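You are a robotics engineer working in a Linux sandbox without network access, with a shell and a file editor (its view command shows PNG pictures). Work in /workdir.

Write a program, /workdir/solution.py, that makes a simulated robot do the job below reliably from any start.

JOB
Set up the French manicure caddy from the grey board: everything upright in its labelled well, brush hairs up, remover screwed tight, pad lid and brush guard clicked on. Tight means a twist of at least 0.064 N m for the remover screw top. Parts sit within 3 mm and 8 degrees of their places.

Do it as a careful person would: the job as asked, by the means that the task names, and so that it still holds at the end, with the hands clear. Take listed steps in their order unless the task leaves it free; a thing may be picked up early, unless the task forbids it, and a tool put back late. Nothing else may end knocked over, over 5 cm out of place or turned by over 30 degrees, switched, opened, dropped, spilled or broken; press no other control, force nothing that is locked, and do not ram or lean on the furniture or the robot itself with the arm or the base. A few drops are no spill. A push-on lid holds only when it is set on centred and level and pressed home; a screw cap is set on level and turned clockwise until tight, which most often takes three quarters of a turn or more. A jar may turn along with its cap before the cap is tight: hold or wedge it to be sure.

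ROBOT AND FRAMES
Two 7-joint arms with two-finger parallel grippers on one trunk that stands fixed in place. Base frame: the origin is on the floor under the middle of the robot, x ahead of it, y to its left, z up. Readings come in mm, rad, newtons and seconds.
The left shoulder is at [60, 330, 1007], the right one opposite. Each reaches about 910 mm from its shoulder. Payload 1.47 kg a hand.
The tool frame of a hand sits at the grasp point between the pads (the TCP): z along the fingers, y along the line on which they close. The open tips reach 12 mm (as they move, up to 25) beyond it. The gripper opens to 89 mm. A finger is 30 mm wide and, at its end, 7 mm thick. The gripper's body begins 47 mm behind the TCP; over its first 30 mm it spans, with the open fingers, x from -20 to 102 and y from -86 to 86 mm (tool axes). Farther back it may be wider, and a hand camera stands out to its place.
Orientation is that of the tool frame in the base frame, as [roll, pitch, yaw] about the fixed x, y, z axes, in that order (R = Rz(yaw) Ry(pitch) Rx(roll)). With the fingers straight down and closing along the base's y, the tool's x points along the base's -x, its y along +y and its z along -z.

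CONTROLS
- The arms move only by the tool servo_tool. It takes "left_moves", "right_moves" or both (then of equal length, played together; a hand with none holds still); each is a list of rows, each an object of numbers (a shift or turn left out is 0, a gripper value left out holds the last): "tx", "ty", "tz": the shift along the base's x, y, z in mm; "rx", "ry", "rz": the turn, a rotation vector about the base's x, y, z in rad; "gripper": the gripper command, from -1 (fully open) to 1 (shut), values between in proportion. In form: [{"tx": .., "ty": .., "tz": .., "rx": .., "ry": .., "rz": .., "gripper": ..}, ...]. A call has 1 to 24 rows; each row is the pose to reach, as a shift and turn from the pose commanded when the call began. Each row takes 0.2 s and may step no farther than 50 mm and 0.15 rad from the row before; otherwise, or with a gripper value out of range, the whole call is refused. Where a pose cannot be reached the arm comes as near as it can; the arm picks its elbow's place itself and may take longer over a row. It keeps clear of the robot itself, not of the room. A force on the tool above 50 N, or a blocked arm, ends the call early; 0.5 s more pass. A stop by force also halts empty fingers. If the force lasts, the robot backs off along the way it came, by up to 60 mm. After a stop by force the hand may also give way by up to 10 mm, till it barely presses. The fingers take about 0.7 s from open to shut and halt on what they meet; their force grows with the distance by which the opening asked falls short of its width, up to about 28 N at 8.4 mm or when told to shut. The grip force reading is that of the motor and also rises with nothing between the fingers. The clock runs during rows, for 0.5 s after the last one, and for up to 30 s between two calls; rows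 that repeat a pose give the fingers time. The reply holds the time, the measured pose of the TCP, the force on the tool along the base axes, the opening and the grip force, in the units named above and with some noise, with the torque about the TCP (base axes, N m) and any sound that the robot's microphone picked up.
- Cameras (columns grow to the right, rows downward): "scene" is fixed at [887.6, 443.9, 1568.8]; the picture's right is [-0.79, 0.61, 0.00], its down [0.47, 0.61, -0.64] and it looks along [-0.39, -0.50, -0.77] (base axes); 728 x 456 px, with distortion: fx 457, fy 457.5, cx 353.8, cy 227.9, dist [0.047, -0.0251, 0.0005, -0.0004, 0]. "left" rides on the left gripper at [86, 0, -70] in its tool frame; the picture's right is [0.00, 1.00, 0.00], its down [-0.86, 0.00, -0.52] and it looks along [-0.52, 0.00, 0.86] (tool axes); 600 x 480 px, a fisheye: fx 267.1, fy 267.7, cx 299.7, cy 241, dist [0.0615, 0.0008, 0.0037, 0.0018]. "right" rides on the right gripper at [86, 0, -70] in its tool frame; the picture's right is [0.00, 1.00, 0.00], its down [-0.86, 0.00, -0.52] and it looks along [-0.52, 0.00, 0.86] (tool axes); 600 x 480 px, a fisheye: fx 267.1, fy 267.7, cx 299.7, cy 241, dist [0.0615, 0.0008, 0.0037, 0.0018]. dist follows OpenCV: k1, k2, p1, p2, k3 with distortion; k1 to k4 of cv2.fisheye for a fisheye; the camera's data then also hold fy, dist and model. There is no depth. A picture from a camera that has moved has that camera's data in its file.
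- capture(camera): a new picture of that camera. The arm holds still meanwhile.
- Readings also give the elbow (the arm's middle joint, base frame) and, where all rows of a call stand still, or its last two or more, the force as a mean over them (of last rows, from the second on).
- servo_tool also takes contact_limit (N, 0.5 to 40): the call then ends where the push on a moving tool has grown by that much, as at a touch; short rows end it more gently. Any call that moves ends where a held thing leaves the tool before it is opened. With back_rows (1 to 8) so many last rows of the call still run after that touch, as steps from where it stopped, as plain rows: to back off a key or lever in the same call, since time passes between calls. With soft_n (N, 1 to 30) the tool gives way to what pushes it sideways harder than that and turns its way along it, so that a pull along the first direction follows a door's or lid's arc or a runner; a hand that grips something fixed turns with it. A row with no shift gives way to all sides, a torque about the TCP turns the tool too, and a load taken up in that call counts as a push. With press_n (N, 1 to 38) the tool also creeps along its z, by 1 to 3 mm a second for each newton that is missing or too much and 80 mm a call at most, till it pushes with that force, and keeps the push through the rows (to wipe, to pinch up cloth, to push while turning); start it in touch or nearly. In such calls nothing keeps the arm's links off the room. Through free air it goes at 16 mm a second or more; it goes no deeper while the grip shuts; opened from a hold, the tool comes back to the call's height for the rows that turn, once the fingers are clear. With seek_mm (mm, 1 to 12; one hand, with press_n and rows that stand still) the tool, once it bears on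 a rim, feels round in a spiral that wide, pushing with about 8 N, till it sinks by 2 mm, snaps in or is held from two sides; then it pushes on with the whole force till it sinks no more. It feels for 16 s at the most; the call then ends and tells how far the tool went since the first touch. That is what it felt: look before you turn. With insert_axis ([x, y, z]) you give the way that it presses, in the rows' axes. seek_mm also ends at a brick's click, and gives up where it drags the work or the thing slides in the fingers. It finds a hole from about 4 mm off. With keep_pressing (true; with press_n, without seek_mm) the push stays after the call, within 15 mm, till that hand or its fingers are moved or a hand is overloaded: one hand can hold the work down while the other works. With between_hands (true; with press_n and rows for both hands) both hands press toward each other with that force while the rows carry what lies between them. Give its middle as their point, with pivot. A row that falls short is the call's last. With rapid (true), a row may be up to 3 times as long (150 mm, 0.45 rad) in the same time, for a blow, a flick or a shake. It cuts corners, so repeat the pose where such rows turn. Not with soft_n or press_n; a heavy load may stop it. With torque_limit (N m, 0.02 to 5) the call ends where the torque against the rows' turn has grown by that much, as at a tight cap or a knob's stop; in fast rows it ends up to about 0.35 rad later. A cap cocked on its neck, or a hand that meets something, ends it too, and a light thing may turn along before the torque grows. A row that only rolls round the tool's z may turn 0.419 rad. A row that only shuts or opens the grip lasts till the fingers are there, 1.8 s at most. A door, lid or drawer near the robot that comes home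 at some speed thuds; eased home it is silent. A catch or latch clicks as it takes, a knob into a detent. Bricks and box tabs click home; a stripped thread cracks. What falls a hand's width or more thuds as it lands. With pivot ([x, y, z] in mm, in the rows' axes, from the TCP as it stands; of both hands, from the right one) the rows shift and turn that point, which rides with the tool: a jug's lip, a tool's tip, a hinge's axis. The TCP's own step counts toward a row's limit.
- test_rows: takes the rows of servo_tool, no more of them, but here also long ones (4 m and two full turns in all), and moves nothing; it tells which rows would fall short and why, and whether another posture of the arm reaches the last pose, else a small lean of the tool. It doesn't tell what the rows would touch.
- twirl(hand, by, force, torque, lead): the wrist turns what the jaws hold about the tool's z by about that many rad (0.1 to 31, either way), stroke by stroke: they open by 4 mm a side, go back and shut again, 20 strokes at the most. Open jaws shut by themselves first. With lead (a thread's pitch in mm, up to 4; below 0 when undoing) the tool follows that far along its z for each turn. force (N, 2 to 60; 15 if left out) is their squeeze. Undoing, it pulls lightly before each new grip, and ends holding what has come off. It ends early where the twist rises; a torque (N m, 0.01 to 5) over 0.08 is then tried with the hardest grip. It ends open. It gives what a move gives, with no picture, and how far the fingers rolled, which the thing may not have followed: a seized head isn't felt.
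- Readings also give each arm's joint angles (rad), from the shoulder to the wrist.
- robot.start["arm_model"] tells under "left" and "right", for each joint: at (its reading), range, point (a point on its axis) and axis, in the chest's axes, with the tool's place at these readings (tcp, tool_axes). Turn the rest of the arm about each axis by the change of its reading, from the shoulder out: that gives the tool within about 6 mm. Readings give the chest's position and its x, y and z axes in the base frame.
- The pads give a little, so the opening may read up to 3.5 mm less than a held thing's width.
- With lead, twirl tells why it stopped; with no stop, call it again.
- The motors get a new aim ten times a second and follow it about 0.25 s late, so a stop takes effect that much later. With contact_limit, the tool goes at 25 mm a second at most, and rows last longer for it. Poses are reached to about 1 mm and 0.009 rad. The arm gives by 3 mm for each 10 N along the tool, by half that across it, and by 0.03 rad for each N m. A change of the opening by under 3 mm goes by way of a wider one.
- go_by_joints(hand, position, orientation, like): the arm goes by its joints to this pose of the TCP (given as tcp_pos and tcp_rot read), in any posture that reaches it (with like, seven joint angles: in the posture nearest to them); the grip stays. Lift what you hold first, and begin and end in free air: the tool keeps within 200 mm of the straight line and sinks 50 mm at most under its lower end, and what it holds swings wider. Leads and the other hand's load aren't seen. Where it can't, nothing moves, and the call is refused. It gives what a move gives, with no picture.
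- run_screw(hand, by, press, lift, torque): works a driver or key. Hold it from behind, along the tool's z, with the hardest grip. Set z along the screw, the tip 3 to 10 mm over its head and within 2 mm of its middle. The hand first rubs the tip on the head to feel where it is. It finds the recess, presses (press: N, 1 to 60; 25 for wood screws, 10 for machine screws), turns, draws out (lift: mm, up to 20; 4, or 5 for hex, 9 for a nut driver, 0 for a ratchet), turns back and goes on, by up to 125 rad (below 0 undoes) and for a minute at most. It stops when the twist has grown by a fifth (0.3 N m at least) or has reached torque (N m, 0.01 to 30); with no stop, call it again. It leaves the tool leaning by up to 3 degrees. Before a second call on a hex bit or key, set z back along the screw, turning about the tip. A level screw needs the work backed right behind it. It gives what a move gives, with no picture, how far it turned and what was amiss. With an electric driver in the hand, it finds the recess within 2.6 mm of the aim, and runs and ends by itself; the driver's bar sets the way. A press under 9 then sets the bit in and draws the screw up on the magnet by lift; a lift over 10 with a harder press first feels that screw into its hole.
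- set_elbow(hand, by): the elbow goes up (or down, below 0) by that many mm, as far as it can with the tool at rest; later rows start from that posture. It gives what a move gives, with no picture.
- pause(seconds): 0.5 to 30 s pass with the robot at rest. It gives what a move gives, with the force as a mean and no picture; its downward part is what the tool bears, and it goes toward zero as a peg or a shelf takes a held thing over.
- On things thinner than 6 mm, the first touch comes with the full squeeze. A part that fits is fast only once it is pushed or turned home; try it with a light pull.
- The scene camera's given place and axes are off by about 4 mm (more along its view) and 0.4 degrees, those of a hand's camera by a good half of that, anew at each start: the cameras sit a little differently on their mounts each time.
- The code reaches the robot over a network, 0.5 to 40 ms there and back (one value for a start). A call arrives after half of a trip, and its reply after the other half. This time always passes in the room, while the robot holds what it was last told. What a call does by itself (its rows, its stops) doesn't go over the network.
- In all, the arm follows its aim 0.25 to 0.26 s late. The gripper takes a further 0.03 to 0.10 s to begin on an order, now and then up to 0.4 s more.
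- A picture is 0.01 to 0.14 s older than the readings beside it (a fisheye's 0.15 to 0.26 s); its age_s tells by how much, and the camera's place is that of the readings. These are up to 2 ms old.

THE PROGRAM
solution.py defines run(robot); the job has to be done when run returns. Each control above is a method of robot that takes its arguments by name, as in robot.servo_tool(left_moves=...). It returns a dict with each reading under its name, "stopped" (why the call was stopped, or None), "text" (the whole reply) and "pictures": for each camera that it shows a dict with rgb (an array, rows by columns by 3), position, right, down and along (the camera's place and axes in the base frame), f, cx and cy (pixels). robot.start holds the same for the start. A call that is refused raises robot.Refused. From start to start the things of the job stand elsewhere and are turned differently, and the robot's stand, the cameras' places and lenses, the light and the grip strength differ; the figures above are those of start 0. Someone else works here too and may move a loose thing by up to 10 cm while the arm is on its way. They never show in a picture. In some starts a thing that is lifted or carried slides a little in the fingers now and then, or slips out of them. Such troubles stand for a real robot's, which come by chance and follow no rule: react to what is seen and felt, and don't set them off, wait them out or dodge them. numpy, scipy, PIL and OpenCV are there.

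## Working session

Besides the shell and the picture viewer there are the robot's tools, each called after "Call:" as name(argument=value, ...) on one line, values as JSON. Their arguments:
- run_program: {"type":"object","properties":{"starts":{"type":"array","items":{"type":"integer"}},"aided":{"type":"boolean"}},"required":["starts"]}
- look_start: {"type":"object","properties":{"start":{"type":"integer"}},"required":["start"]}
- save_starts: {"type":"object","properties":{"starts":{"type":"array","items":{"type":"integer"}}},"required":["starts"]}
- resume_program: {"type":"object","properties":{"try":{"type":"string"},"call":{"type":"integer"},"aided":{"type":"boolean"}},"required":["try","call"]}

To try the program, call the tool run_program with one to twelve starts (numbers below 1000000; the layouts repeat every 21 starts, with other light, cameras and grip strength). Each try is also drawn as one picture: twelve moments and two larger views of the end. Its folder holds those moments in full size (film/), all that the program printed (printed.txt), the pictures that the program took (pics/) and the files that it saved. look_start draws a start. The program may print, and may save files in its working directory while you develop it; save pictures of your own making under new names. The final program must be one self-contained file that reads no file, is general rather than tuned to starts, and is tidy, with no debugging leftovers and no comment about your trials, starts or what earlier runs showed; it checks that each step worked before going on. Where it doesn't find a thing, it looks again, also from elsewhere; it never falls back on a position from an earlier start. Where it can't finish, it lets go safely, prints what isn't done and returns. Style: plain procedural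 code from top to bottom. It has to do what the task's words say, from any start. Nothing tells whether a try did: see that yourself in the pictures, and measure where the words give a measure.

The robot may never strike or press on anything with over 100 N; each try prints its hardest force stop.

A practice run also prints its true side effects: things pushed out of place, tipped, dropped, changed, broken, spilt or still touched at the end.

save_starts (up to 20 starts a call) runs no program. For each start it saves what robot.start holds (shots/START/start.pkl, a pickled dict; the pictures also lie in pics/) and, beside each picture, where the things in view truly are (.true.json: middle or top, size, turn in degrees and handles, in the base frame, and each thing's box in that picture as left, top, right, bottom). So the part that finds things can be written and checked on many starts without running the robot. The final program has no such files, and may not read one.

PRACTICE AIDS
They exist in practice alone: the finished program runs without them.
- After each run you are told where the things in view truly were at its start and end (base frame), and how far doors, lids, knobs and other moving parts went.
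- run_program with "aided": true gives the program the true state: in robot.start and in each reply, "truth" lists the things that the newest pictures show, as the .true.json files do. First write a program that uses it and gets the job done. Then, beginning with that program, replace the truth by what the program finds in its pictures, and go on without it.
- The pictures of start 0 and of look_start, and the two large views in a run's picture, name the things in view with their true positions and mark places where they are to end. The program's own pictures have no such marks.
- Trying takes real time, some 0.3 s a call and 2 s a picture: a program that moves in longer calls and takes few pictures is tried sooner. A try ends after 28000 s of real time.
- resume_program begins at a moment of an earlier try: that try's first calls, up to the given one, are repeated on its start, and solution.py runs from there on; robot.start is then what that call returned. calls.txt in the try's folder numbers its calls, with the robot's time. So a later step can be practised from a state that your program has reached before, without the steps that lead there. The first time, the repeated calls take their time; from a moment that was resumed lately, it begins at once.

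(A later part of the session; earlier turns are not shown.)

```bash
cd /workdir && cat src/80_look.py src/90_job.py
```

```text
# ---------------------------------------------------------------- looking

def camera_pose(hand, eye, roll, tilt):
    """The pose that puts a hand's camera at an eye, with the fingers tilted toward the camera's side.

    Near the body the tilt is lessened, and far away the eye is drawn in.
    """
    for _ in range(40):
        pose = np.r_[0, 0, 0, roll, tilt * heading(roll)[:2]]
        pose[:3] = eye - rotation_of(pose) @ CAMERA_AT
        if effort(hand, pose[None])[0] < 1.2:
            break
        if wrist_of(hand, pose[:3], rotation_of(pose))[0] < 170:
            tilt -= 0.05
        else:
            eye = eye - 8 * unit((eye - SHOULDER[hand]) * [1, 1, 0])
    return pose


def find_caddy():
    """Finds the caddy from high above. Returns the views that show it."""
    for x, y in ((470, 200), (400, 120), (560, 280)):
        views = []
        for hand in HANDS:
            move(hand, camera_pose(hand, np.array([x, y * SIDE[hand], 1150]), 0.0, 0.55), 45)
            views.append(look(hand))
        caddy, match = max(map(spot_caddy, views), key=lambda result: result[1])
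        if match > 0.5:
            S.caddy = caddy
            if fit_caddy(views, np.array([10, 10, 20, 0.1]), (8, 8, 6, 3)) > 0.3:
                return views
            S.caddy = None
    raise Trouble("the caddy was not found")


def views_from(hand, eyes):
    """Views from eyes (a point in the caddy's frame, a roll and a tilt), as far as the arm gets there."""
    views, top = [], table_top(height_map())
    for eye, roll, tilt in eyes:
        pose = camera_pose(hand, from_caddy(eye), roll, tilt)
        if np.isfinite(strain(hand, [pose], top)):
            travel(hand, pose, FULLY_OPEN)
            views.append(look(hand))
    return views


def caddy_views(hand):
    """Views of the caddy with the hand turned in many ways, from which its camera is calibrated."""
    away = bearing(S.caddy - np.r_[SHOULDER[hand], 0])
    around = [(190 * UP + 86 * heading(roll), roll, 0.0) for roll in away + np.array([-1.5, 0, 1.5]) * SIDE[hand]]
    return views_from(hand, [((-70, 0, 234), away / 2, 0.545), ((-150, 0, 214), away, 0.95)] + around)


def side_views(hand, eyes):
    views = views_from(hand, [((x, y * SIDE[hand], 224), 0.0, tilt) for x, y, tilt in eyes])
    park(hand)
    return views


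def first_survey():
    """Finds the caddy, calibrates the cameras on it and finds the parts."""
    views, sides = find_caddy(), []
    park("left")
    for hand in HANDS[::-1]:
        views += caddy_views(hand)
        sides += side_views(hand, FIRST_EYES)
    views += sides
    if fit_caddy(views, np.array([5, 5, 5, 0.05]), (8, 6, 3, 2, 2), np.array([0.5, 0.5, 0.5, 1, 1, 1])) < 0.5:
        raise Trouble("the caddy could not be measured")
    for view in views:
        mount_camera(view, S.mount[view.hand])
    balance_colours(views[2:])
    search(list(PROFILES), sides, WORK_LOW, WORK_HIGH)


def seek(names, near):
    """Looks for lost parts, first on the side where they were last seen, then everywhere and from elsewhere."""
    x, y, _ = to_caddy(near)
    hands, views = HANDS[::1 if y > 0 else -1], []
    wider = WORK_LOW - [0, 90, 0], WORK_HIGH + [max(20, x), 90, 40]
    for (eyes, box), hand in product(((FIRST_EYES, (WORK_LOW, WORK_HIGH)), (SECOND_EYES, wider)), hands):
        names = [name for name in names if name not in S.places or S.sure[name] < 0.5]
        if names:
            views += side_views(hand, eyes)
            search(names, views, *box)


def inspect_caddy():
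    """Looks the caddy over, and forgets the parts that it does not show in their places."""
    views = [view for hand in HANDS for view in side_views(hand, CADDY_EYES)]
    closed = [CLOSURES[name][0] for name in CLOSURES if is_home(name)]
    for name in [name for name in PROFILES if is_home(name) and name not in closed]:
        if not seen_home(name, views):
            print(f"the {name} is no longer in its place")
            S.last_seen = S.places.pop(name)[0]


def visible(name, view):
    """The share of a part's outline that a view shows."""
    points = part_outline(name, S.places[name], view.eye)[0]
    others = {other: place for other, place in S.places.items() if other != name}
    return np.mean(shows(view, points) & ~hidden(view.eye, points, others))


def check_neighbours(view):
    """Forgets the loose parts that a view should show and does not."""
    gone = [name for name in S.places
            if not is_home(name) and np.linalg.norm(middle_of(name) - view.eye) < 260 and visible(name, view) > 0.5
            and examine(name, S.places[name], [view])[1] < 0.38]
    for name in gone:
        S.last_seen = S.places.pop(name)[0]
    if gone:
        raise Trouble(f"not where it was: {', '.join(gone)}")


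def refit(name, views):
    """Refines a part's place. One that stands on level ground is taken as upright."""
    place = fit_part(name, S.places[name], views)[0]
    under = ground(place[0] + corners(name)[1, 1] * heading(np.arange(8) * np.pi / 4))
    if place[1][2] > 0.996 and np.ptp(under) < 1 and abs(under[0] - place[0][2]) < 3 and name != "brush":
        place = fit_part(name, (np.r_[place[0][:2], under[0]], UP), views, np.array([4, 4, 0.1]), 0.001, (3, 2))[0]
    S.places[name] = place


def watch(hand, target, holder):
    """Brings a hand to where its camera sees a point across the other hand's camera.

    Returns whether such a place was found.
    """
    ways = heading(np.arange(24) * np.pi / 12)
    sights = unit(ways[:, None] + np.array([0.5, 0.9])[:, None] * UP).reshape(-1, 3)
    others = {name: place for name, place in S.places.items() if name != S.load.name}
    position, rotation = tool(holder)
    body = cKDTree(position + gripper_points(round(opening(holder))) @ rotation.T)
    rim = target + (corners(S.load.name)[1, 1] + 1) * ways[::3] + 3 * UP
    wanted = 0.85 if S.load.name == "screw top" else 0.4
    poses, costs = [], []
    for sight, distance in product(sights, (190, 240)):
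        eye = target + distance * sight
        covered = hidden(eye, rim, others, 0.5).mean() + (body.query(np.linspace(target + 30 * sight, eye, 20))[0].min() < 8)
        tried = np.array([np.r_[0, 0, 0, roll, -lean * unit(sight[:2])]
                          for roll in np.arange(12) * np.pi / 6 for lean in (0.1, 0.4, 0.7, 1.0)])
        rotations = rotation_of(tried)
        tried = arm_poses(hand, eye - rotations @ CAMERA_AT, rotations)
        off_centre = np.arccos(np.clip(rotations @ [-0.26, 0, 0.965] @ -sight, -1, 1))
        squint = abs(unit(sight[:2]) @ unit(np.cross(rotation[:, 1], UP))[:2])
        poses.append(tried)
        costs.append(effort(hand, tried) + (off_centre / 0.55) ** 4 + 4 * covered + 4 * (squint - wanted) ** 2
                     + distance / 150 + sight[2])
    poses, costs = np.vstack(poses), np.concatenate(costs)
    heights, points = height_map()[..., -1:], gripper_points(20)
    top = table_top(heights)
    for pose in poses[np.argsort(costs)[:min(300, (costs < 9).sum())]]:
        apart = body.query(pose[:3] + points[::5] @ rotation_of(pose).T, distance_upper_bound=45)[0].min() > 40
        route = [raised(pose, 50), pose]
        if (apart and depth_in(heights, pose[None], points)[0, 0] < -15
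                and strain(hand, route, top) < 1.5 and reachable(hand, route)):
            travel(hand, pose, 20)
            move(hand, pose)
            return True
    return False


def joint_views(hands):
    """A view from each of these hands, brought into line with the others by the caddy in it."""
    views = [capture(hand) for hand in hands]
    fit_caddy(views, np.array([1, 1, 0.5, 0.003]), (3, 2))
    caddy = S.caddy
    for view in views:
        fit_caddy([view], np.array([0.5, 0.5, 0.3, 0.0001]), (2,))
        view.eye, S.caddy = view.eye - (S.caddy - caddy)[:3], caddy
    return views


# ---------------------------------------------------------------- handling parts

def carried(hand):
    """Where the part in a hand is."""
    position, rotation = tool(hand)
    return position + rotation @ S.load.hold[0], rotation @ S.load.hold[1]


def in_hand(hand, place):
    """The hold of a part at a place, given that the fingers centre it between them."""
    position, rotation = tool(hand)
    return (place[0] - position) @ rotation * [1, 0, 1], unit(place[1] @ rotation * [1, 0, 1])


def is_home(name):
    if name in CLOSURES and not (name in S.fastened and is_home(CLOSURES[name][0])):
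        return False
    return name in S.places and is_near(S.places[name], goal_of(name))


def is_seated(name):
    """Whether a closure rests on what it closes, fastened or not."""
    return name in CLOSURES and is_near(S.places[name], goal_of(name), CLOSURES[name][2] + 2)


def lose(name, why):
    S.last_seen = S.places.pop(name)[0]
    raise Trouble(f"the {name} {why}")


def is_gripped(hand, name):
    return -4.5 < opening(hand) - GRIPS[name][1] < 3.5


def check_grip(hand, name):
    if not is_gripped(hand, name):
        raise Trouble(f"the fingers did not hold the {name}")


def pick_up(plan):
    """Looks at a part from two sides, then grips it."""
    name, hand = plan.name, plan.hand
    expected, above, views = middle_of(name), raised(plan.pick, 50), []
    for pose in (aside_of(hand, above), above):
        travel(hand, pose, plan.width)
        views.append(look(hand))
        check_neighbours(views[-1])
    if examine(name, S.places[name], views)[1] < 0.55:
        lose(name, "is not where it was")
    refit(name, views)
    if np.linalg.norm(middle_of(name) - expected) > 4:
        raise Trouble(f"the {name} is a little off where it was")
    pose = holding(plan.pick, plan.hold, S.places[name])
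    if move(hand, raised(pose, 45)) or creep(hand, raised(pose, 22)) or creep(hand, raised(pose, -plan.sink)):
        if S.aim[hand][2] - pose[2] > 4:
            lose(name, "was not free to be gripped")
        move(hand, raised(S.aim[hand], 1.2))
    set_opening(hand, 0)
    S.fastened.discard(name)
    S.load = SimpleNamespace(name=name, hand=hand, hold=in_hand(hand, S.places[name]), width=plan.width,
                             pick=S.aim[hand])
    check_grip(hand, name)


def measure_hold(hands):
    """Measures how the part sits in the fingers of the first of the hands that look; it may have slid."""
    name, hand = S.load.name, hands[0]
    S.places[name] = carried(hand)
    views = joint_views(hands)
    place, merit = examine(name, S.places[name], views, (0, -5, -10, -15, 5, 10))
    if merit > 0.45:
        S.places[name] = place
        position, rotation = tool(hand)
        S.load.hold = (place[0] - position) @ rotation, place[1] @ rotation
    if name in CLOSURES:
        refit(CLOSURES[name][0], views)


def height_left(hand, goal):
    return (carried(hand)[0] - goal[0]) @ goal[1]


def lower(hand, goal, depth):
    """Lowers the held part to a goal, through a fit of some depth, until it touches."""
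    for height in (depth + 9, depth + 3, -4, -12):
        if creep(hand, holding(S.aim[hand], S.load.hold, (goal[0] + height * goal[1], goal[1]))):
            break


def fit_in(plan, hands):
    """Sets the held part into its well, or onto what it closes."""
    name, hand = plan.name, plan.hand
    seat = CLOSURES[name][2] if name in CLOSURES else 0
    for attempt in range(3):
        move(hand, holding(S.aim[hand], S.load.hold, (goal_of(name)[0] + (overlap(name) + 16) * UP, UP)), 8, contact_limit=5)
        play(hand, S.aim[hand][None])
        check_grip(hand, name)
        measure_hold(hands)
        goal = goal_of(name)
        lower(hand, goal, overlap(name))
        if height_left(hand, goal) > seat + 3.5 and (attempt or name not in ("brush", "brush guard")):
            play(hand, np.tile(S.aim[hand], (2, 1)), press_n=5, seek_mm=3, insert_axis=[0, 0, -1])
            creep(hand, raised(S.aim[hand], -max(height_left(hand, goal), 0) - 3))
        if height_left(hand, goal) < seat + 3.5:
            return
    raise Trouble(f"the {name} did not go in")


def click_on(hand, name):
    """Presses the held lid or guard home."""
    for force in (14, 18, 23):
        move(hand, raised(S.aim[hand], -22), 1.0, contact_limit=force)
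        if S.snapped:
            return
    raise Trouble(f"the {name} did not click")


def twist_holds(hand):
    """Turns on a little past the end of the thread. Returns whether the twist is well above tight."""
    twists = [0.0]
    for force in (14, 14, 16, 16, 18, 18):
        if move(hand, rolled(S.aim[hand], -0.09), angle=0.03, press_n=force, torque_limit=2 * TIGHT):
            return True
        twists.append(S.reply[hand + "_moment"][2])
        if np.mean(twists[-2:]) > 1.5 * TIGHT:
            return True
    return False


def screw_tight(hand):
    """Turns the held top clockwise, stroke by stroke, pressing the bottle down against turning along."""
    name = "screw top"
    middle = S.aim[hand][3] - SIDE[hand] * joints(hand)[6]
    foot, left = goal_of(name)[0], np.clip(height_left(hand, goal_of(name)), 0, CLOSURES[name][2])
    for force in (10, 10, 10, 12, 14, 16):
        start, stopped = S.aim[hand][3], False
        while S.aim[hand][3] > middle - 2.1 and not stopped:
            end = rolled(S.aim[hand], max(-2.4, middle - 2.2 - S.aim[hand][3]))
            stopped = move(hand, end, angle=0.3, press_n=force, torque_limit=1.5 * TIGHT)
        left -= THREAD_PITCH * (start - S.aim[hand][3]) / (2 * np.pi)
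        print(f"stroke left {left:.1f} stopped {stopped}")
        if (left < 2 if stopped else left < -1.5) and twist_holds(hand):
            return
        relax(hand)
        set_opening(hand, S.load.width)
        S.load.hold = hold_for(name, 0, 9)
        again = holding(np.r_[S.aim[hand][:3], middle + 2.4, 0, 0], S.load.hold, (foot + max(left, 0) * UP, UP))
        move(hand, np.r_[again[:3], S.aim[hand][3], 0, 0])
        while S.aim[hand][3] < again[3] - 0.01:
            move(hand, rolled(S.aim[hand], min(2.5, again[3] - S.aim[hand][3])), angle=0.4)
        creep(hand, again)
        set_opening(hand, 0)
        check_grip(hand, name)
    raise Trouble("the screw top did not get tight")


def relax(hand):
    """Takes a downward push off the tool."""
    push = S.reply[hand + "_force"][2]
    if push > 3:
        move(hand, raised(S.aim[hand], 0.65 * push))
        S.aim[hand] = measured(hand)


def let_go():
    """Takes the push off the held part, opens the fingers and lifts them clear of it."""
    name, hand = S.load.name, S.load.hand
    S.places[name] = carried(hand)
    relax(hand)
    set_opening(hand, max(S.load.width, opening(hand) + 8))
    S.load = None
    move(hand, raised(S.aim[hand], 20), 7)
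    move(hand, raised(S.aim[hand], 35))


def carry_over(plan):
    """Lifts the gripped part and brings it over its goal. Returns the hands whose cameras see it there."""
    name, hand = plan.name, plan.hand
    depth = overlap(name) if plan.final else 0
    move(hand, raised(S.aim[hand], 12), 4)
    check_grip(hand, name)
    travel(hand, raised(holding(plan.put, S.load.hold, plan.goal), depth + 22))
    check_grip(hand, name)
    S.places[name] = carried(hand)
    return [hand, OTHER[hand]] if watch(OTHER[hand], plan.goal[0] + (depth + 8) * UP, hand) else [hand]


def check_result(plan, hands):
    """Looks whether the part that was let go stands where it was put."""
    name = plan.name
    play(plan.hand, S.aim[plan.hand][None])
    views = joint_views(hands)
    S.places[name] = goal_of(name) if plan.final else plan.goal
    if plan.final and name == "brush guard":
        refit("brush", views)
    if not (seen_home(name, views) if plan.final else examine(name, plan.goal, views)[1] > 0.58):
        lose(name, "is not where it was put")
    refit(name, views)


def carry_out(plan):
    """Takes a part to its goal, fastens it there if it is a closure, and checks the result."""
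    name, hand, hands = plan.name, plan.hand, [plan.hand]
    pick_up(plan)
    S.snapped = False
    if not plan.final:
        hands = carry_over(plan)
        measure_hold(hands)
        lower(hand, plan.goal, 0)
        S.relayed.add(name)
    elif not (name == "screw top" and is_seated(name)):
        hands = carry_over(plan)
        fit_in(plan, hands)
    if plan.final and name in CLOSURES:
        if name == "screw top":
            park(OTHER[hand])
            hands = [hand]
            screw_tight(hand)
        else:
            click_on(hand, name)
        S.fastened.add(name)
    let_go()
    check_result(plan, hands)
    for side in (OTHER[hand], hand):
        park(side)


def free_hand():
    """Puts the held part back where it was picked up, or else straight down, and lets go of it."""
    name, hand = S.load.name, S.load.hand
    S.places[name] = carried(hand)
    if is_gripped(hand, name) and not (name == "screw top" and is_seated(name)):
        with suppress(Trouble):
            park(OTHER[hand])
            travel(hand, raised(S.load.pick, 25))
        with suppress(Trouble):
            move(hand, raised(S.aim[hand], S.caddy[2] + TABLE_Z - carried(hand)[0][2] - 12), 4, contact_limit=4)
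    with suppress(Trouble):
        let_go()
    S.last_seen, S.load = S.places.pop(name)[0], None


def recover():
    """After a step that failed, frees the hand that was at work and takes both arms out of the way."""
    if S.load:
        free_hand()
    for hand in sorted(HANDS, key=lambda side: abs(S.aim[side][1] - home_pose(side)[1])):
        park(hand)


# ---------------------------------------------------------------- the job

def next_plan():
    """The next thing to do: the easiest of the first stage that has something that can be done."""
    for stage in STAGES:
        best = None
        for name in stage:
            ready = name in S.places and (name in WELLS or is_home(CLOSURES[name][0]))
            if ready and not is_home(name) and S.tries[name] < 6 and (best is None or best.cost > 1.5):
                best = best_plan(name, best.cost if best else 25) or best
        if best:
            return best
    return None


def work():
    """Sets up part after part, seeking those that get lost, until a last look finds nothing more to do."""
    searches, inspected = dict.fromkeys(PROFILES, 0), False
    for _ in range(80):
        try:
            lost = [name for name in PROFILES if name not in S.places and searches[name] < 2]
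            if lost:
                seek(lost, S.last_seen)
                searches.update({name: 0 if name in S.places else searches[name] + 1 for name in lost})
            plan = next_plan()
            if plan:
                print(f"{plan.name}: {plan.hand} hand, {'to its place' if plan.final else 'to a free spot'}")
                S.tries[plan.name] += 1
                inspected = False
                carry_out(plan)
            elif inspected:
                return
            else:
                inspect_caddy()
                inspected = True
        except Trouble as trouble:
            print(trouble)
            recover()


def run(robot):
    S.robot, S.reply, S.caddy, S.load, S.snapped = robot, dict(robot.start), None, None, False
    S.chest = np.array(robot.start["chest position"])
    S.model = {hand: {key: np.array(value) for key, value in robot.start["arm_model"][hand].items()} for hand in HANDS}
    S.mount = {hand: np.zeros(6) for hand in HANDS}
    S.places, S.sure, S.gain, S.aim, S.posture, S.fastened, S.relayed = {}, {}, {}, {}, {}, set(), set()
    S.tries, S.last_seen = dict.fromkeys(PROFILES, 0), np.zeros(3)
    for hand in HANDS:
        roll = bearing(wrist_of(hand, *tool(hand))) + SIDE[hand] * joints(hand)[6]
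        S.aim[hand] = pose_of(*tool(hand), roll)
    try:
        for hand in HANDS:
            park(hand)
        first_survey()
        work()
    except Trouble as trouble:
        print(trouble)
    with suppress(Trouble):
        recover()
    left = [name for name in PROFILES if not is_home(name)]
    print("Not done: " + ", ".join(left) if left else "The caddy is set up.")
```

```bash
cd /workdir && cat src/30_caddy.py; cat dev/wrap.py dev/replay.py dev/ev.sh dev/t12.py dev/data.py dev/build.py
```

```text
# ---------------------------------------------------------------- the caddy

def caddy_outline():
    """Points, tangents and the way out of the pink, for the top's rim and the printed rings."""
    rows = []
    for x, y, _, radius in WELLS.values():
        angles = np.linspace(0, 2 * np.pi, int(radius * 1.2) + 6, endpoint=False)
        rows += [(np.array([x, y, 0]) + radius * way, np.cross(UP, way), -way) for way in heading(angles)]
    for way in heading(np.arange(4) * np.pi / 2):
        along = np.cross(UP, way)
        depth, length = abs(way[:2] @ CADDY_HALF), abs(along[:2] @ CADDY_HALF)
        rows += [(depth * way + at * along, along, way) for at in np.arange(4 - length, length - 3, 8)]
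    return [np.array(column) for column in zip(*rows)]


def caddy_picture(places):
    """How the caddy on its board looks from above, at points in its frame."""
    picture = np.full(places.shape[:2] + (3,), (135, 88, 25), np.float32)
    picture[(np.abs(places - BOARD_MIDDLE) < BOARD_HALF).all(-1)] = (95, 98, 100)
    picture[(np.abs(places) < CADDY_HALF).all(-1)] = (200, 160, 150)
    for x, y, _, radius in WELLS.values():
        picture[np.linalg.norm(places - (x, y), axis=-1) < radius - 1] = (125, 92, 85)
    return picture


def spot_caddy(view):
    """The rough place and turn of the caddy in a picture, and how well it matches (up to 1)."""
    best = (None, 0.0)
    span = np.arange(-152, 153, 4.0)
    xs, ys = np.arange(150, 1050, 4.0), np.arange(-550, 550, 4.0)
    for height in np.arange(736, 870, 20):
        pixels = project(view, grid(xs, ys, [height])[:, :, 0])
        above = np.log(sample(view.image, pixels) + 20)
        for yaw in np.arange(-0.8, 0.81, 0.08):
            places = grid(span[14:-14], span) @ turn(yaw * UP)[:2, :2]
            match = cv2.matchTemplate(above, np.log(caddy_picture(places) + 20), cv2.TM_CCOEFF_NORMED)
            i, j = np.unravel_index(match.argmax(), match.shape)
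            if match[i, j] > best[1]:
                best = (np.array([xs[i] - span[14], ys[j] - span[0], height, yaw]), match[i, j])
    return best


def caddy_edges(view, caddy, reach):
    """The points of the caddy's outline that this view shows, and the edges found near them."""
    points, tangents, outward = caddy_outline()
    world, rotation = from_caddy(points, caddy), turn(caddy[3] * UP)
    seen = shows(view, world) & (unit(view.eye - world)[:, 2] > 0.3)
    seen &= ~hidden(view.eye, world, S.places)
    if reach > 4:
        seen &= (np.abs(points[:, :2]) > CADDY_HALF - 1).any(1)
    if not seen.any():
        return points[seen], np.zeros((0, 2)), np.zeros((0, 2)), np.zeros(0)
    tangents, outward = tangents[seen] @ rotation.T, outward[seen] @ rotation.T
    pink = np.median(sample(view.image, project(view, world[seen] - 4 * outward)), axis=0)
    return (points[seen],) + find_edges(view, world[seen], tangents, outward, reach, pink)


def fit_caddy(views, spread, reaches, mount_spread=None):
    """Refines the caddy's place and, with mount_spread, the cameras' mounts. Returns the support."""
    def mounted(x):
        if mount_spread is not None:
            for view in views:
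                mount_camera(view, x[4:].reshape(2, 6)[HANDS.index(view.hand)])

    def observe(x, reach):
        mounted(x)
        points, found, normal, contrast = zip(*[caddy_edges(view, x[:4], reach) for view in views])

        def predict(y):
            mounted(y)
            return np.concatenate([project(view, from_caddy(p, y[:4])) for view, p in zip(views, points)])
        return predict, np.concatenate(found), np.concatenate(normal), np.concatenate(contrast)

    start = S.caddy
    if mount_spread is not None:
        start = np.concatenate([start] + [S.mount[hand] for hand in HANDS])
        spread = np.concatenate([spread, mount_spread, mount_spread])
    x, support = fit_edges(start, spread, observe, reaches)
    if support > 0.3:
        S.caddy = x[:4]
        if mount_spread is not None:
            S.mount = dict(zip(HANDS, x[4:].reshape(2, 6)))
    mounted(np.concatenate([S.caddy] + [S.mount[hand] for hand in HANDS]))
    return support
"""Development wrapper: runs prog with logging."""
import sys,time,pickle,os,traceback,inspect,shutil,importlib.util
os.environ['OMP_NUM_THREADS']='1'; os.environ['OPENBLAS_NUM_THREADS']='1'
import numpy as np, cv2
cv2.setNumThreads(1)
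np.set_printoptions(suppress=True,precision=2,linewidth=200)
def run(robot,patch=None):
    shutil.copy('/workdir/prog.py','prog_used.py')
    spec=importlib.util.spec_from_file_location('prog','prog_used.py'); P=importlib.util.module_from_spec(spec); spec.loader.exec_module(P)
    S=P.S; log=open('log.txt','w',buffering=1); meta=[]; N=[0]; t0=time.time()
    def stack(): return '>'.join(f.name for f in traceback.extract_stack() if f.filename.endswith('prog_used.py') and f.name not in('run','work','call','play'))
    call0=P.call
    def call(control,**k):
        N[0]+=1
        r=call0(control,**k); R=S.reply
        if control=='capture':
            meta.append(dict(n=N[0],hand=k['camera'],where=stack(),tools={h:P.tool(h) for h in P.HANDS},widths={h:P.opening(h) for h in P.HANDS},
              caddy=S.caddy,mount=dict(S.mount),gain=dict(S.gain),places=dict(S.places),load=S.load and dict(vars(S.load)),truth=r.get('truth'),pic={a:b for a,b in r['pictures'][k['camera']].items() if a!='rgb'}))
            pickle.dump(meta,open('meta.pkl','wb'))
            print('#%d capture %s %s'%(N[0],k['camera'],stack()),file=log)
        elif control=='test_rows':
            if 'every row' not in r['text']: print('#%d test %s'%(N[0],r['text'][:260].replace('\n',' ')),file=log)
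        else:
            h='left' if 'left_moves' in k or k.get('hand')=='left' else 'right'; rows=k.get(h+'_moves',[])
            extra=[l for l in r['text'].split('\n') if not l.startswith(('left_','right_','chest','time_s','left joints','right joints'))]
            print('#%d t%.0f %s %s n%d p%s F%s Mz%.2f w%.1f %s %s'%(N[0],R['time_s'],h[0],stack(),len(rows),R[h+'_tcp_pos'],R[h+'_force'],R[h+'_moment'][2],R[h+'_grip_width'],{a:b for a,b in k.items() if 'moves' not in a} or '',' | '.join(extra).replace('the force on the tool changed by as much as was asked; the commanded pose now lies on the row\'s line, as far along as the tool got','TOUCH')[:300]),'q',np.round(R[h+'_joint angles'],2),file=log)
        return r
    P.call=call
    def say(*a):
        print(*a,file=log)
    P.print=say
    def traced(name,fmt):
        f=getattr(P,name)
        def g(*a,**k):
            r=f(*a,**k)
            try: say('   ',name,fmt(r,*a))
            except Exception as e: say('   ',name,'?',e)
            return r
        setattr(P,name,g)
    traced('next_plan',lambda r: r and '%s %s cost %.1f pitch %.0f w%d pick %s put %s cpu %.0f'%(r.name,r.hand,r.cost,np.degrees(np.arctan2(r.hold[1][0],-r.hold[1][2])),r.width,r.pick,r.put,time.process_time()))
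    traced('seen_home',lambda r,n,v:'%s %s'%(n,r))
    traced('search',lambda r,names,*a: '; '.join('%s %.2f'%(n,S.sure[n])+(' %s %s'%(P.middle_of(n).round(),S.places[n][1]) if n in S.places and len(names)<4 else '') for n in names))
    traced('measure_hold',lambda r,hands: '%s %s %s caddy %s'%(hands,*S.load.hold,S.caddy))
    traced('in_hand',lambda r,*a:'%s %s'%r)
    traced('lower',lambda r,hand,goal,d:'off %s'%(P.carried(hand)[0]-goal[0]))
    traced('examine',lambda r,n,pl,v,l=0:'%s %.2f moved %s tilt %.1f'%(n,r[1],(r[0][0]-pl[0]).round(1),np.degrees(np.arccos(min(1,r[0][1]@pl[1])))))
    traced('watch',lambda r,h,*a:'%s %s'%(r,S.aim[h]))
    if patch: patch(P)
    try: P.run(robot)
    except Exception: traceback.print_exc(file=log); print(traceback.format_exc()[-600:])
    import resource; say('real %.0f cpu %.0f robot %.0f mem %d'%(time.time()-t0,time.process_time(),S.reply['time_s'],resource.getrusage(0).ru_maxrss/1000))
    print(''.join(open('log.txt').readlines()[-2:]))
from data import *
def frames(run):
    M=pickle.load(open(run+'/meta.pkl','rb'))
    files=sorted([f for f in glob.glob(run+'/pics/*.png') if not os.path.basename(f).startswith('000_')],key=lambda f:int(os.path.basename(f).split('_')[0]))
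    for m,f in zip(M,files): m['file']=f
    return M
def state(m):
    S.caddy=m['caddy']; S.mount=m['mount']; S.gain=m['gain']; S.places=dict(m['places']); S.sure={}; S.fastened=set(); S.tries=dict.fromkeys(PROFILES,0); S.relayed=set()
    S.load=SimpleNamespace(**m['load']) if m['load'] else None
def view_of(m):
    p=dict(m['pic']); p['rgb']=cv2.imread(m['file'])[...,::-1].copy()
    return make_view(p,m['hand'],m['tools'],m['widths'])
def truth_of(m): return {NAME.get(t['name'],t['name']):t for t in m['truth'] or []}
#!/bin/bash
# notable events of runs
for r in "$@"; do echo "=== $r"; grep -v "^#\|^    \(examine\|in_hand\|watch True\|measure_hold\|lower\|next_plan\|seen_home.*True\)\|hand, to its place\|^stroke\|^  File\|^    [a-z ^~]*[(=^~]" $r/log.txt | cut -c1-210; grep "out of reach\|blocked\|thud\|crack\|hardest" $r/log.txt | grep -v " test " | cut -c1-60,120-330 | head -${N:-5}; done
from replay import *
run=sys.argv[1]; name=sys.argv[2]; ns=[int(a) for a in sys.argv[3:]]
ims=[]
for m in frames(run):
    if m['n'] in ns:
        state(m); v=view_of(m); T=truth_of(m)
        print(m['n'],m['hand'],S.places.get(name),T.get(name) and (T[name]['centre'],T[name].get('tilt')))
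        pl=S.places.get(name)
        if m['load']:
            p,R=m['tools'][S.load.hand]; pl=(p+R@S.load.hold[0],R@S.load.hold[1])
        ims.append(crop(v,name,pl,500,None,True))
tile(ims,min(len(ims),3))
import sys,pickle,json,glob,os; sys.path[:0]=['/workdir','/workdir/dev']
exec(open('/workdir/dev/build.py').read())
import prog; from prog import *
np.set_printoptions(suppress=True,precision=2,linewidth=170)
NAME={'new white polish':'white polish','new pink polish':'pink polish','new top coat':'top coat','new base coat':'base coat','new remover':'remover','remover screw top':'screw top','pad tub':'pad tub','pad tub lid':'pad lid','dip cup':'dip cup','brush guard':'brush guard','filbert brush':'brush'}
RUNS=sorted(glob.glob('/workdir/runs/011_start*'))
def load(run,mode=1):
    S.mount={h:np.zeros(6) for h in HANDS}; S.places={}
    V=[]
    for d in pickle.load(open(run+'/views.pkl','rb')):
        if d['cam']=='scene': continue
        tools=dict(d['tcp'])
        if mode==0:
            R=np.array([d['right'],d['down'],d['along']]).T@CAMERA_AXES.T; R=Rotation.from_matrix(R).as_matrix()
            tools[d['cam']]=(d['position']-R@CAMERA_AT,R)
        v=make_view(d,d['cam'],tools,d['width']); v.tag=d['tag']; V.append(v)
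    T=json.load(open(run+'/truth.json')) if os.path.exists(run+'/truth.json') else {}
    return V,{NAME.get(k,k):t for k,t in T.items()}
def tile(ims,cols,out='/workdir/pics/a.png'):
    H=max(i.shape[0] for i in ims);W=max(i.shape[1] for i in ims)
    ims=[np.pad(i,((0,H-i.shape[0]),(0,W-i.shape[1]),(0,0))) for i in ims]
    while len(ims)%cols: ims.append(ims[0]*0)
    cv2.imwrite(out,np.vstack([np.hstack(ims[k:k+cols]) for k in range(0,len(ims),cols)]))
def calibrated(run):
    """views of a survey run with the cameras calibrated (cached)"""
    V,T=load(run,1); f=run+'/cal.pkl'
    if os.path.exists(f): S.caddy,S.mount=pickle.load(open(f,'rb'))
    else:
        S.caddy=np.r_[np.array(T['caddy block']['centre'])+[0,0,15],0]
        fit_caddy([v for v in V if v.tag in('cal','survey','overview')],np.array([5,5,5,.05]),(8,6,3,2,2),np.array([1,1,1,2,2,2.])*.5)
        pickle.dump((S.caddy,S.mount),open(f,'wb'))
    for v in V: mount_camera(v,S.mount[v.hand])
    return V,T
def true_places(run,V,T):
    """places fitted from the truth's centres (cached)"""
    f=run+'/places.pkl'
    if os.path.exists(f): return pickle.load(open(f,'rb'))
    out={}
    for n in PROFILES:
        t=T[n]; c=np.array(t['centre']); tl=np.radians(t['tilt'])
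        near=[v for v in V if np.linalg.norm(v.eye-c)<330 and sample(v.free,project(v,c[None]))[0]>0]
        best=(None,-1)
        for a in (np.arange(24)*np.pi/12 if tl>.05 else [0.]):
            ax=np.sin(tl)*heading(np.float64(a))+np.cos(tl)*UP
            p=fit_part(n,(c-ax*length(n)/2,ax),near[-4:],1.,.15,(3,2))
            if p[1]>best[1]: best=p
        out[n]=fit_part(n,best[0],near,3.,.1)[0]
    pickle.dump(out,open(f,'wb')); return out
def crop(v,n,place,size=200,span=None,dots=True,gamma=.8):
    c=place[0]+place[1]*length(n)/2; u=project(v,c); P,Tn,O=part_outline(n,place,v.eye); uv=project(v,P)
    h=span or np.abs(uv-u).max()+7; k=size/2/h
    M=np.array([[k,0,size/2-k*u[0]],[0,k,size/2-k*u[1]]])
    im=cv2.warpAffine(np.uint8(255*(np.clip(v.image[...,::-1],0,255)/255)**gamma),M,(size,size),flags=cv2.INTER_CUBIC)
    if dots:
        for q in (uv-u)*k+size/2:
            if 0<=q.min() and q.max()<size-1: cv2.circle(im,(int(round(q[0])),int(round(q[1]))),1,(0,255,0),-1)
    return im
def offline_arm():
    st=pickle.load(open('/workdir/shots/0/start.pkl','rb'))
    S.chest=np.array(st['chest position']); S.model={h:{k:np.array(v) for k,v in st['arm_model'][h].items()} for h in HANDS}
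    S.reply={h+'_joint angles':[0.1,-0.72,-0.31,2.44,-0.21,1.40,0.2] for h in HANDS}; S.aim={h:home_pose(h) for h in HANDS}
    for h in HANDS: S.reply[h+'_joint angles']=foresee(h,np.tile(S.aim[h],(4,1)))[0][-1] if foresee(h,np.tile(S.aim[h],(4,1)))[0] else S.reply[h+'_joint angles']
    prog.reachable=lambda *a:True
import glob
open('/workdir/prog.py','w').write(''.join(open(f).read() for f in sorted(glob.glob('/workdir/src/*.py'))))
```

```bash
cd /workdir && grep -n "screw top" runs/015_start54/log.txt | head -30; grep -n -B14 "was not free" runs/015_start54/log.txt | head -40 | cut -c1-330
```

```text
81:    search remover 0.79; pad lid 0.81; pad tub 0.80; pink polish 0.78; top coat 0.72; base coat 0.76; white polish 0.79; brush 0.69; screw top 0.74; dip cup 0.86; brush guard 0.69
135:    examine screw top 1.19 moved [-0.2  0.1 -0.5] tilt 1.0
143:    examine screw top 0.89 moved [ 0.3 -0.4 -0.2] tilt 0.6
187:    examine screw top 1.18 moved [ 0.3 -0.  -0.7] tilt 0.6
226:    examine screw top 0.92 moved [ 0.   0.1 -0.7] tilt 0.9
402:    examine screw top 0.72 moved [ 0.1  0.1 -0.4] tilt 0.3
408:    examine screw top 1.28 moved [ 0.1 -0.1 -0.3] tilt 0.6
456:    next_plan screw top left cost 0.0 pitch 0 w44 pick [626.61 186.67 796.05  -0.17   0.01   0.01] put [620.66 100.4  894.23  -0.35  -0.    -0.  ] cpu 50
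457:screw top: left hand, to its place
462:    examine screw top 1.21 moved [ 0.1 -0.1 -0.4] tilt 0.3
466:    examine screw top 1.21 moved [ 0.1 -0.1 -0.6] tilt 0.8
467:    examine screw top 1.21 moved [ 0.1 -0.1 -0.8] tilt 0.8
471:the screw top was not free to be gripped
492:    examine screw top 0.08 moved [ 0.7 -0.3  0.5] tilt 0.5
493:    seen_home screw top False
494:    search screw top 0.75 [627. 187. 774.] [-0.01 -0.02  1.  ]
495:    next_plan screw top left cost 0.0 pitch 0 w44 pick [627.06 186.55 795.28  -0.17   0.01   0.02] put [620.66 100.4  894.23  -0.35  -0.    -0.  ] cpu 54
496:screw top: left hand, to its place
501:    examine screw top 1.23 moved [-0.2 -0.1 -0.2] tilt 0.5
505:    examine screw top 1.23 moved [-0.1 -0.1 -0.1] tilt 0.4
506:    examine screw top 1.22 moved [-0.2 -0.1 -0.5] tilt 0.4
510:the screw top was not free to be gripped
531:    examine screw top 0.10 moved [ 0.9 -0.3 -0.4] tilt 1.1
532:    seen_home screw top False
533:    search screw top 0.75 [627. 187. 775.] [-0.01 -0.01  1.  ]
534:    next_plan screw top left cost 0.0 pitch 0 w44 pick [626.69 186.85 795.9   -0.17   0.01   0.01] put [620.66 100.4  894.23  -0.35  -0.    -0.  ] cpu 58
535:screw top: left hand, to its place
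540:    examine screw top 1.21 moved [-0.1 -0.3 -0.5] tilt 0.1
544:    examine screw top 1.13 moved [ 0.1  0.1 -0.6] tilt 0.5
545:    examine screw top 1.18 moved [-0.1  0.1 -1.2] tilt 0.2
457-screw top: left hand, to its place
458-#354 t509 l carry_out>pick_up>travel n13 p[626.7, 185.5, 911.7] F[-0.2, 0.1, -0.3] Mz0.01 w44.0   q [ 0.3   0.42 -0.05  1.65 -0.    1.06 -1.02]
459-#355 t510 l carry_out>pick_up>look n1 p[626.8, 185.7, 911.9] F[0.1, 0.6, 0.3] Mz0.04 w44.0   q [ 0.3   0.42 -0.05  1.65 -0.    1.06 -1.02]
460-#356 capture left carry_out>pick_up>look>capture
461-    examine pad lid 1.33 moved [-0.2 -0.1 -0.1] tilt 0.3
462-    examine screw top 1.21 moved [ 0.1 -0.1 -0.4] tilt 0.3
463-#357 t512 l carry_out>pick_up>travel n9 p[626.3, 185.7, 909.4] F[0.2, -0.4, -0.6] Mz-0.01 w44.0   q [ 0.42  0.44 -0.2   1.64  0.07  1.07  0.03]
464-#358 t513 l carry_out>pick_up>look n1 p[626.7, 186.5, 909.7] F[-0.3, 0.1, 0.1] Mz0.00 w44.0   q [ 0.42  0.44 -0.2   1.64  0.07  1.07  0.02]
465-#359 capture left carry_out>pick_up>look>capture
466-    examine screw top 1.21 moved [ 0.1 -0.1 -0.6] tilt 0.8
467-    examine screw top 1.21 moved [ 0.1 -0.1 -0.8] tilt 0.8
468-#360 t515 l carry_out>pick_up>move n4 p[626.3, 187.0, 840.1] F[0.2, -0.5, -0.3] Mz0.00 w44.0   q [ 0.39  0.52 -0.18  1.71  0.11  0.92 -0.  ]
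469-#361 t517 l carry_out>pick_up>creep>move n6 p[628.0, 187.2, 817.7] F[0.4, 0.0, 0.6] Mz0.02 w44.0 {'contact_limit': 5}  q [ 0.42  0.56 -0.2   1.72  0.14  0.87 -0.02]
470-#362 t518 l carry_out>pick_up>creep>move n6 p[627.7, 186.4, 810.3] F[0.0, 0.5, 0.3] Mz0.03 w44.0 {'contact_limit': 5} stopped in row 5 (left hand): TOUCH q [ 0.42  0.58 -0.2   1.73  0.15  0.85 -0.03]
471:the screw top was not free to be gripped
--
496-screw top: left hand, to its place
497-#384 t546 l carry_out>pick_up>travel n13 p[626.2, 186.2, 909.5] F[0.0, 0.5, -0.7] Mz-0.02 w43.3   q [ 0.19  0.43  0.08  1.64 -0.06  1.07 -0.98]
498-#385 t547 l carry_out>pick_up>look n1 p[625.8, 186.0, 910.0] F[1.0, 0.2, 0.1] Mz0.01 w43.3   q [ 0.19  0.43  0.08  1.65 -0.06  1.07 -0.98]
499-#386 capture left carry_out>pick_up>look>capture
500-    examine pad lid 1.31 moved [-0.3 -0.2 -0. ] tilt 0.4
501-    examine screw top 1.23 moved [-0.2 -0.1 -0.2] tilt 0.5
502-#387 t550 l carry_out>pick_up>travel n9 p[627.0, 185.8, 908.9] F[-0.2, -0.3, -0.4] Mz-0.01 w43.3   q [ 0.33  0.44 -0.08  1.63  0.02  1.08  0.07]
503-#388 t550 l carry_out>pick_up>look n1 p[627.4, 186.1, 909.6] F[0.1, -0.6, -0.2] Mz0.00 w43.3   q [ 0.32  0.44 -0.08  1.63  0.02  1.08  0.07]
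504-#389 capture left carry_out>pick_up>look>capture
505-    examine screw top 1.23 moved [-0.1 -0.1 -0.1] tilt 0.4
506-    examine screw top 1.22 moved [-0.2 -0.1 -0.5] tilt 0.4
507-#390 t552 l carry_out>pick_up>move n4 p[627.1, 185.9, 839.9] F[-0.9, 0.7, -0.7] Mz0.03 w43.3   q [ 0.31  0.52 -0.07  1.71  0.04  0.91  0.06]
508-#391 t554 l carry_out>pick_up>creep>move n6 p[627.3, 187.3, 817.4] F[1.3, -0.4, 0.0] Mz-0.01 w43.3 {'contact_limit': 5}  q [ 0.3   0.56 -0.06  1.72  0.04  0.87  0.04]
509-#392 t555 l carry_out>pick_up>creep>move n6 p[628.1, 187.0, 810.1] F[0.3, 0.9, 0.9] Mz-0.02 w43.3 {'contact_limit': 5} stopped in row 4 (left hand): TOUCH q [ 0.3   0.57 -0.06  1.72  0.05  0.85  0.04]
510:the screw top was not free to be gripped
--
535-screw top: left hand, to its place
536-#414 t583 l carry_out>pick_up>travel n13 p[627.3, 186.4, 911.0] F[-0.5, 0.0, 0.5] Mz0.00 w44.0   q [ 0.09  0.43  0.19  1.64 -0.11  1.07 -0.95]
537-#415 t584 l carry_out>pick_up>look n1 p[626.8, 186.6, 910.8] F[-0.9, 0.6, 0.2] Mz-0.01 w44.0   q [ 0.09  0.43  0.19  1.64 -0.11  1.06 -0.95]
538-#416 capture left carry_out>pick_up>look>capture
539-    examine pad lid 1.30 moved [-0.2 -0.3  0.3] tilt 0.3
540-    examine screw top 1.21 moved [-0.1 -0.3 -0.5] tilt 0.1
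541-#417 t586 l carry_out>pick_up>travel n9 p[626.6, 186.9, 911.0] F[-0.2, 0.1, -0.6] Mz-0.04 w44.0   q [ 0.23  0.42  0.03  1.64 -0.03  1.06  0.09]
542-#418 t587 l carry_out>pick_up>look n1 p[626.6, 187.0, 910.8] F[-0.6, 0.7, 0.5] Mz0.00 w44.0   q [ 0.23  0.42  0.03  1.64 -0.03  1.07  0.09]
```

```bash
cd /workdir && ls runs/015_start54 runs/015_start59; ls runs/015_start59/pics | head -80; grep -n "search\|capture" runs/015_start59/log.txt | head -70 | cut -c1-260
```

```text
runs/015_start54:
__pycache__
calls.txt
film
film.png
log.txt
meta.pkl
pics
printed.txt
prog_used.py
solution.py

runs/015_start59:
__pycache__
calls.txt
film
film.png
log.txt
meta.pkl
pics
printed.txt
prog_used.py
solution.py
000_left.json
000_left.png
000_right.json
000_right.png
000_scene.json
000_scene.png
010_left.json
010_left.png
013_right.json
013_right.png
018_right.json
018_right.png
022_right.json
022_right.png
025_right.json
025_right.png
032_left.json
032_left.png
035_left.json
035_left.png
039_left.json
039_left.png
042_left.json
042_left.png
046_left.json
046_left.png
049_left.json
049_left.png
053_left.json
053_left.png
056_left.json
056_left.png
060_left.json
060_left.png
063_left.json
063_left.png
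066_left.json
066_left.png
073_right.json
073_right.png
076_right.json
076_right.png
080_right.json
080_right.png
083_right.json
083_right.png
086_right.json
086_right.png
090_right.json
090_right.png
095_left.json
095_left.png
098_left.json
098_left.png
101_left.json
101_left.png
105_left.json
105_left.png
108_left.json
108_left.png
111_left.json
111_left.png
118_right.json
118_right.png
121_right.json
121_right.png
124_right.json
124_right.png
128_right.json
128_right.png
131_right.json
131_right.png
134_right.json
134_right.png
137_right.json
137_right.png
141_right.json
141_right.png
147_left.json
147_left.png
7:#7 capture left first_survey>find_caddy>look>capture
10:#10 capture right first_survey>find_caddy>look>capture
14:#14 capture right first_survey>caddy_views>views_from>look>capture
17:#17 capture right first_survey>caddy_views>views_from>look>capture
20:#20 capture right first_survey>side_views>views_from>look>capture
25:#25 capture left first_survey>caddy_views>views_from>look>capture
28:#28 capture left first_survey>caddy_views>views_from>look>capture
31:#31 capture left first_survey>caddy_views>views_from>look>capture
34:#34 capture left first_survey>caddy_views>views_from>look>capture
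37:#37 capture left first_survey>caddy_views>views_from>look>capture
40:#40 capture left first_survey>side_views>views_from>look>capture
43:#43 capture left first_survey>side_views>views_from>look>capture
46:#46 capture left first_survey>side_views>views_from>look>capture
49:#49 capture left first_survey>side_views>views_from>look>capture
52:#52 capture left first_survey>side_views>views_from>look>capture
55:#55 capture left first_survey>side_views>views_from>look>capture
58:    search remover 0.83; pad lid 0.77; pad tub 0.39; pink polish 0.75; top coat 0.64; base coat 0.69; white polish 0.79; brush 0.68; screw top 0.86; dip cup 0.74; brush guard 0.00
61:#60 capture right seek>side_views>views_from>look>capture
64:#63 capture right seek>side_views>views_from>look>capture
67:#66 capture right seek>side_views>views_from>look>capture
70:#69 capture right seek>side_views>views_from>look>capture
73:#72 capture right seek>side_views>views_from>look>capture
76:#75 capture right seek>side_views>views_from>look>capture
78:    search brush guard 0.10
81:#79 capture left seek>side_views>views_from>look>capture
84:#82 capture left seek>side_views>views_from>look>capture
87:#85 capture left seek>side_views>views_from>look>capture
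90:#88 capture left seek>side_views>views_from>look>capture
93:#91 capture left seek>side_views>views_from>look>capture
96:#94 capture left seek>side_views>views_from>look>capture
99:    search brush guard 0.10
102:#99 capture right seek>side_views>views_from>look>capture
105:#102 capture right seek>side_views>views_from>look>capture
108:#105 capture right seek>side_views>views_from>look>capture
111:#108 capture right seek>side_views>views_from>look>capture
114:#111 capture right seek>side_views>views_from>look>capture
117:#114 capture right seek>side_views>views_from>look>capture
120:#117 capture right seek>side_views>views_from>look>capture
123:#120 capture right seek>side_views>views_from>look>capture
126:    search brush guard 0.06
129:#125 capture left seek>side_views>views_from>look>capture
132:#128 capture left seek>side_views>views_from>look>capture
135:#131 capture left seek>side_views>views_from>look>capture
138:#134 capture left seek>side_views>views_from>look>capture
141:#137 capture left seek>side_views>views_from>look>capture
144:#140 capture left seek>side_views>views_from>look>capture
147:#143 capture left seek>side_views>views_from>look>capture
150:#146 capture left seek>side_views>views_from>look>capture
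153:    search brush guard 0.07
158:#152 capture left carry_out>pick_up>look>capture
162:#155 capture left carry_out>pick_up>look>capture
177:#167 capture left carry_out>fit_in>measure_hold>joint_views>capture
178:#168 capture right carry_out>fit_in>measure_hold>joint_views>capture
189:#176 capture left carry_out>check_result>joint_views>capture
190:#177 capture right carry_out>check_result>joint_views>capture
197:#182 capture right seek>side_views>views_from>look>capture
200:#185 capture right seek>side_views>views_from>look>capture
203:#188 capture right seek>side_views>views_from>look>capture
206:#191 capture right seek>side_views>views_from>look>capture
209:#194 capture right seek>side_views>views_from>look>capture
212:#197 capture right seek>side_views>views_from>look>capture
214:    search brush guard 0.07
217:#201 capture left seek>side_views>views_from>look>capture
220:#204 capture left seek>side_views>views_from>look>capture
223:#207 capture left seek>side_views>views_from>look>capture
226:#210 capture left seek>side_views>views_from>look>capture
229:#213 capture left seek>side_views>views_from>look>capture
232:#216 capture left seek>side_views>views_from>look>capture
235:    search brush guard 0.08
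238:#221 capture right seek>side_views>views_from>look>capture
```

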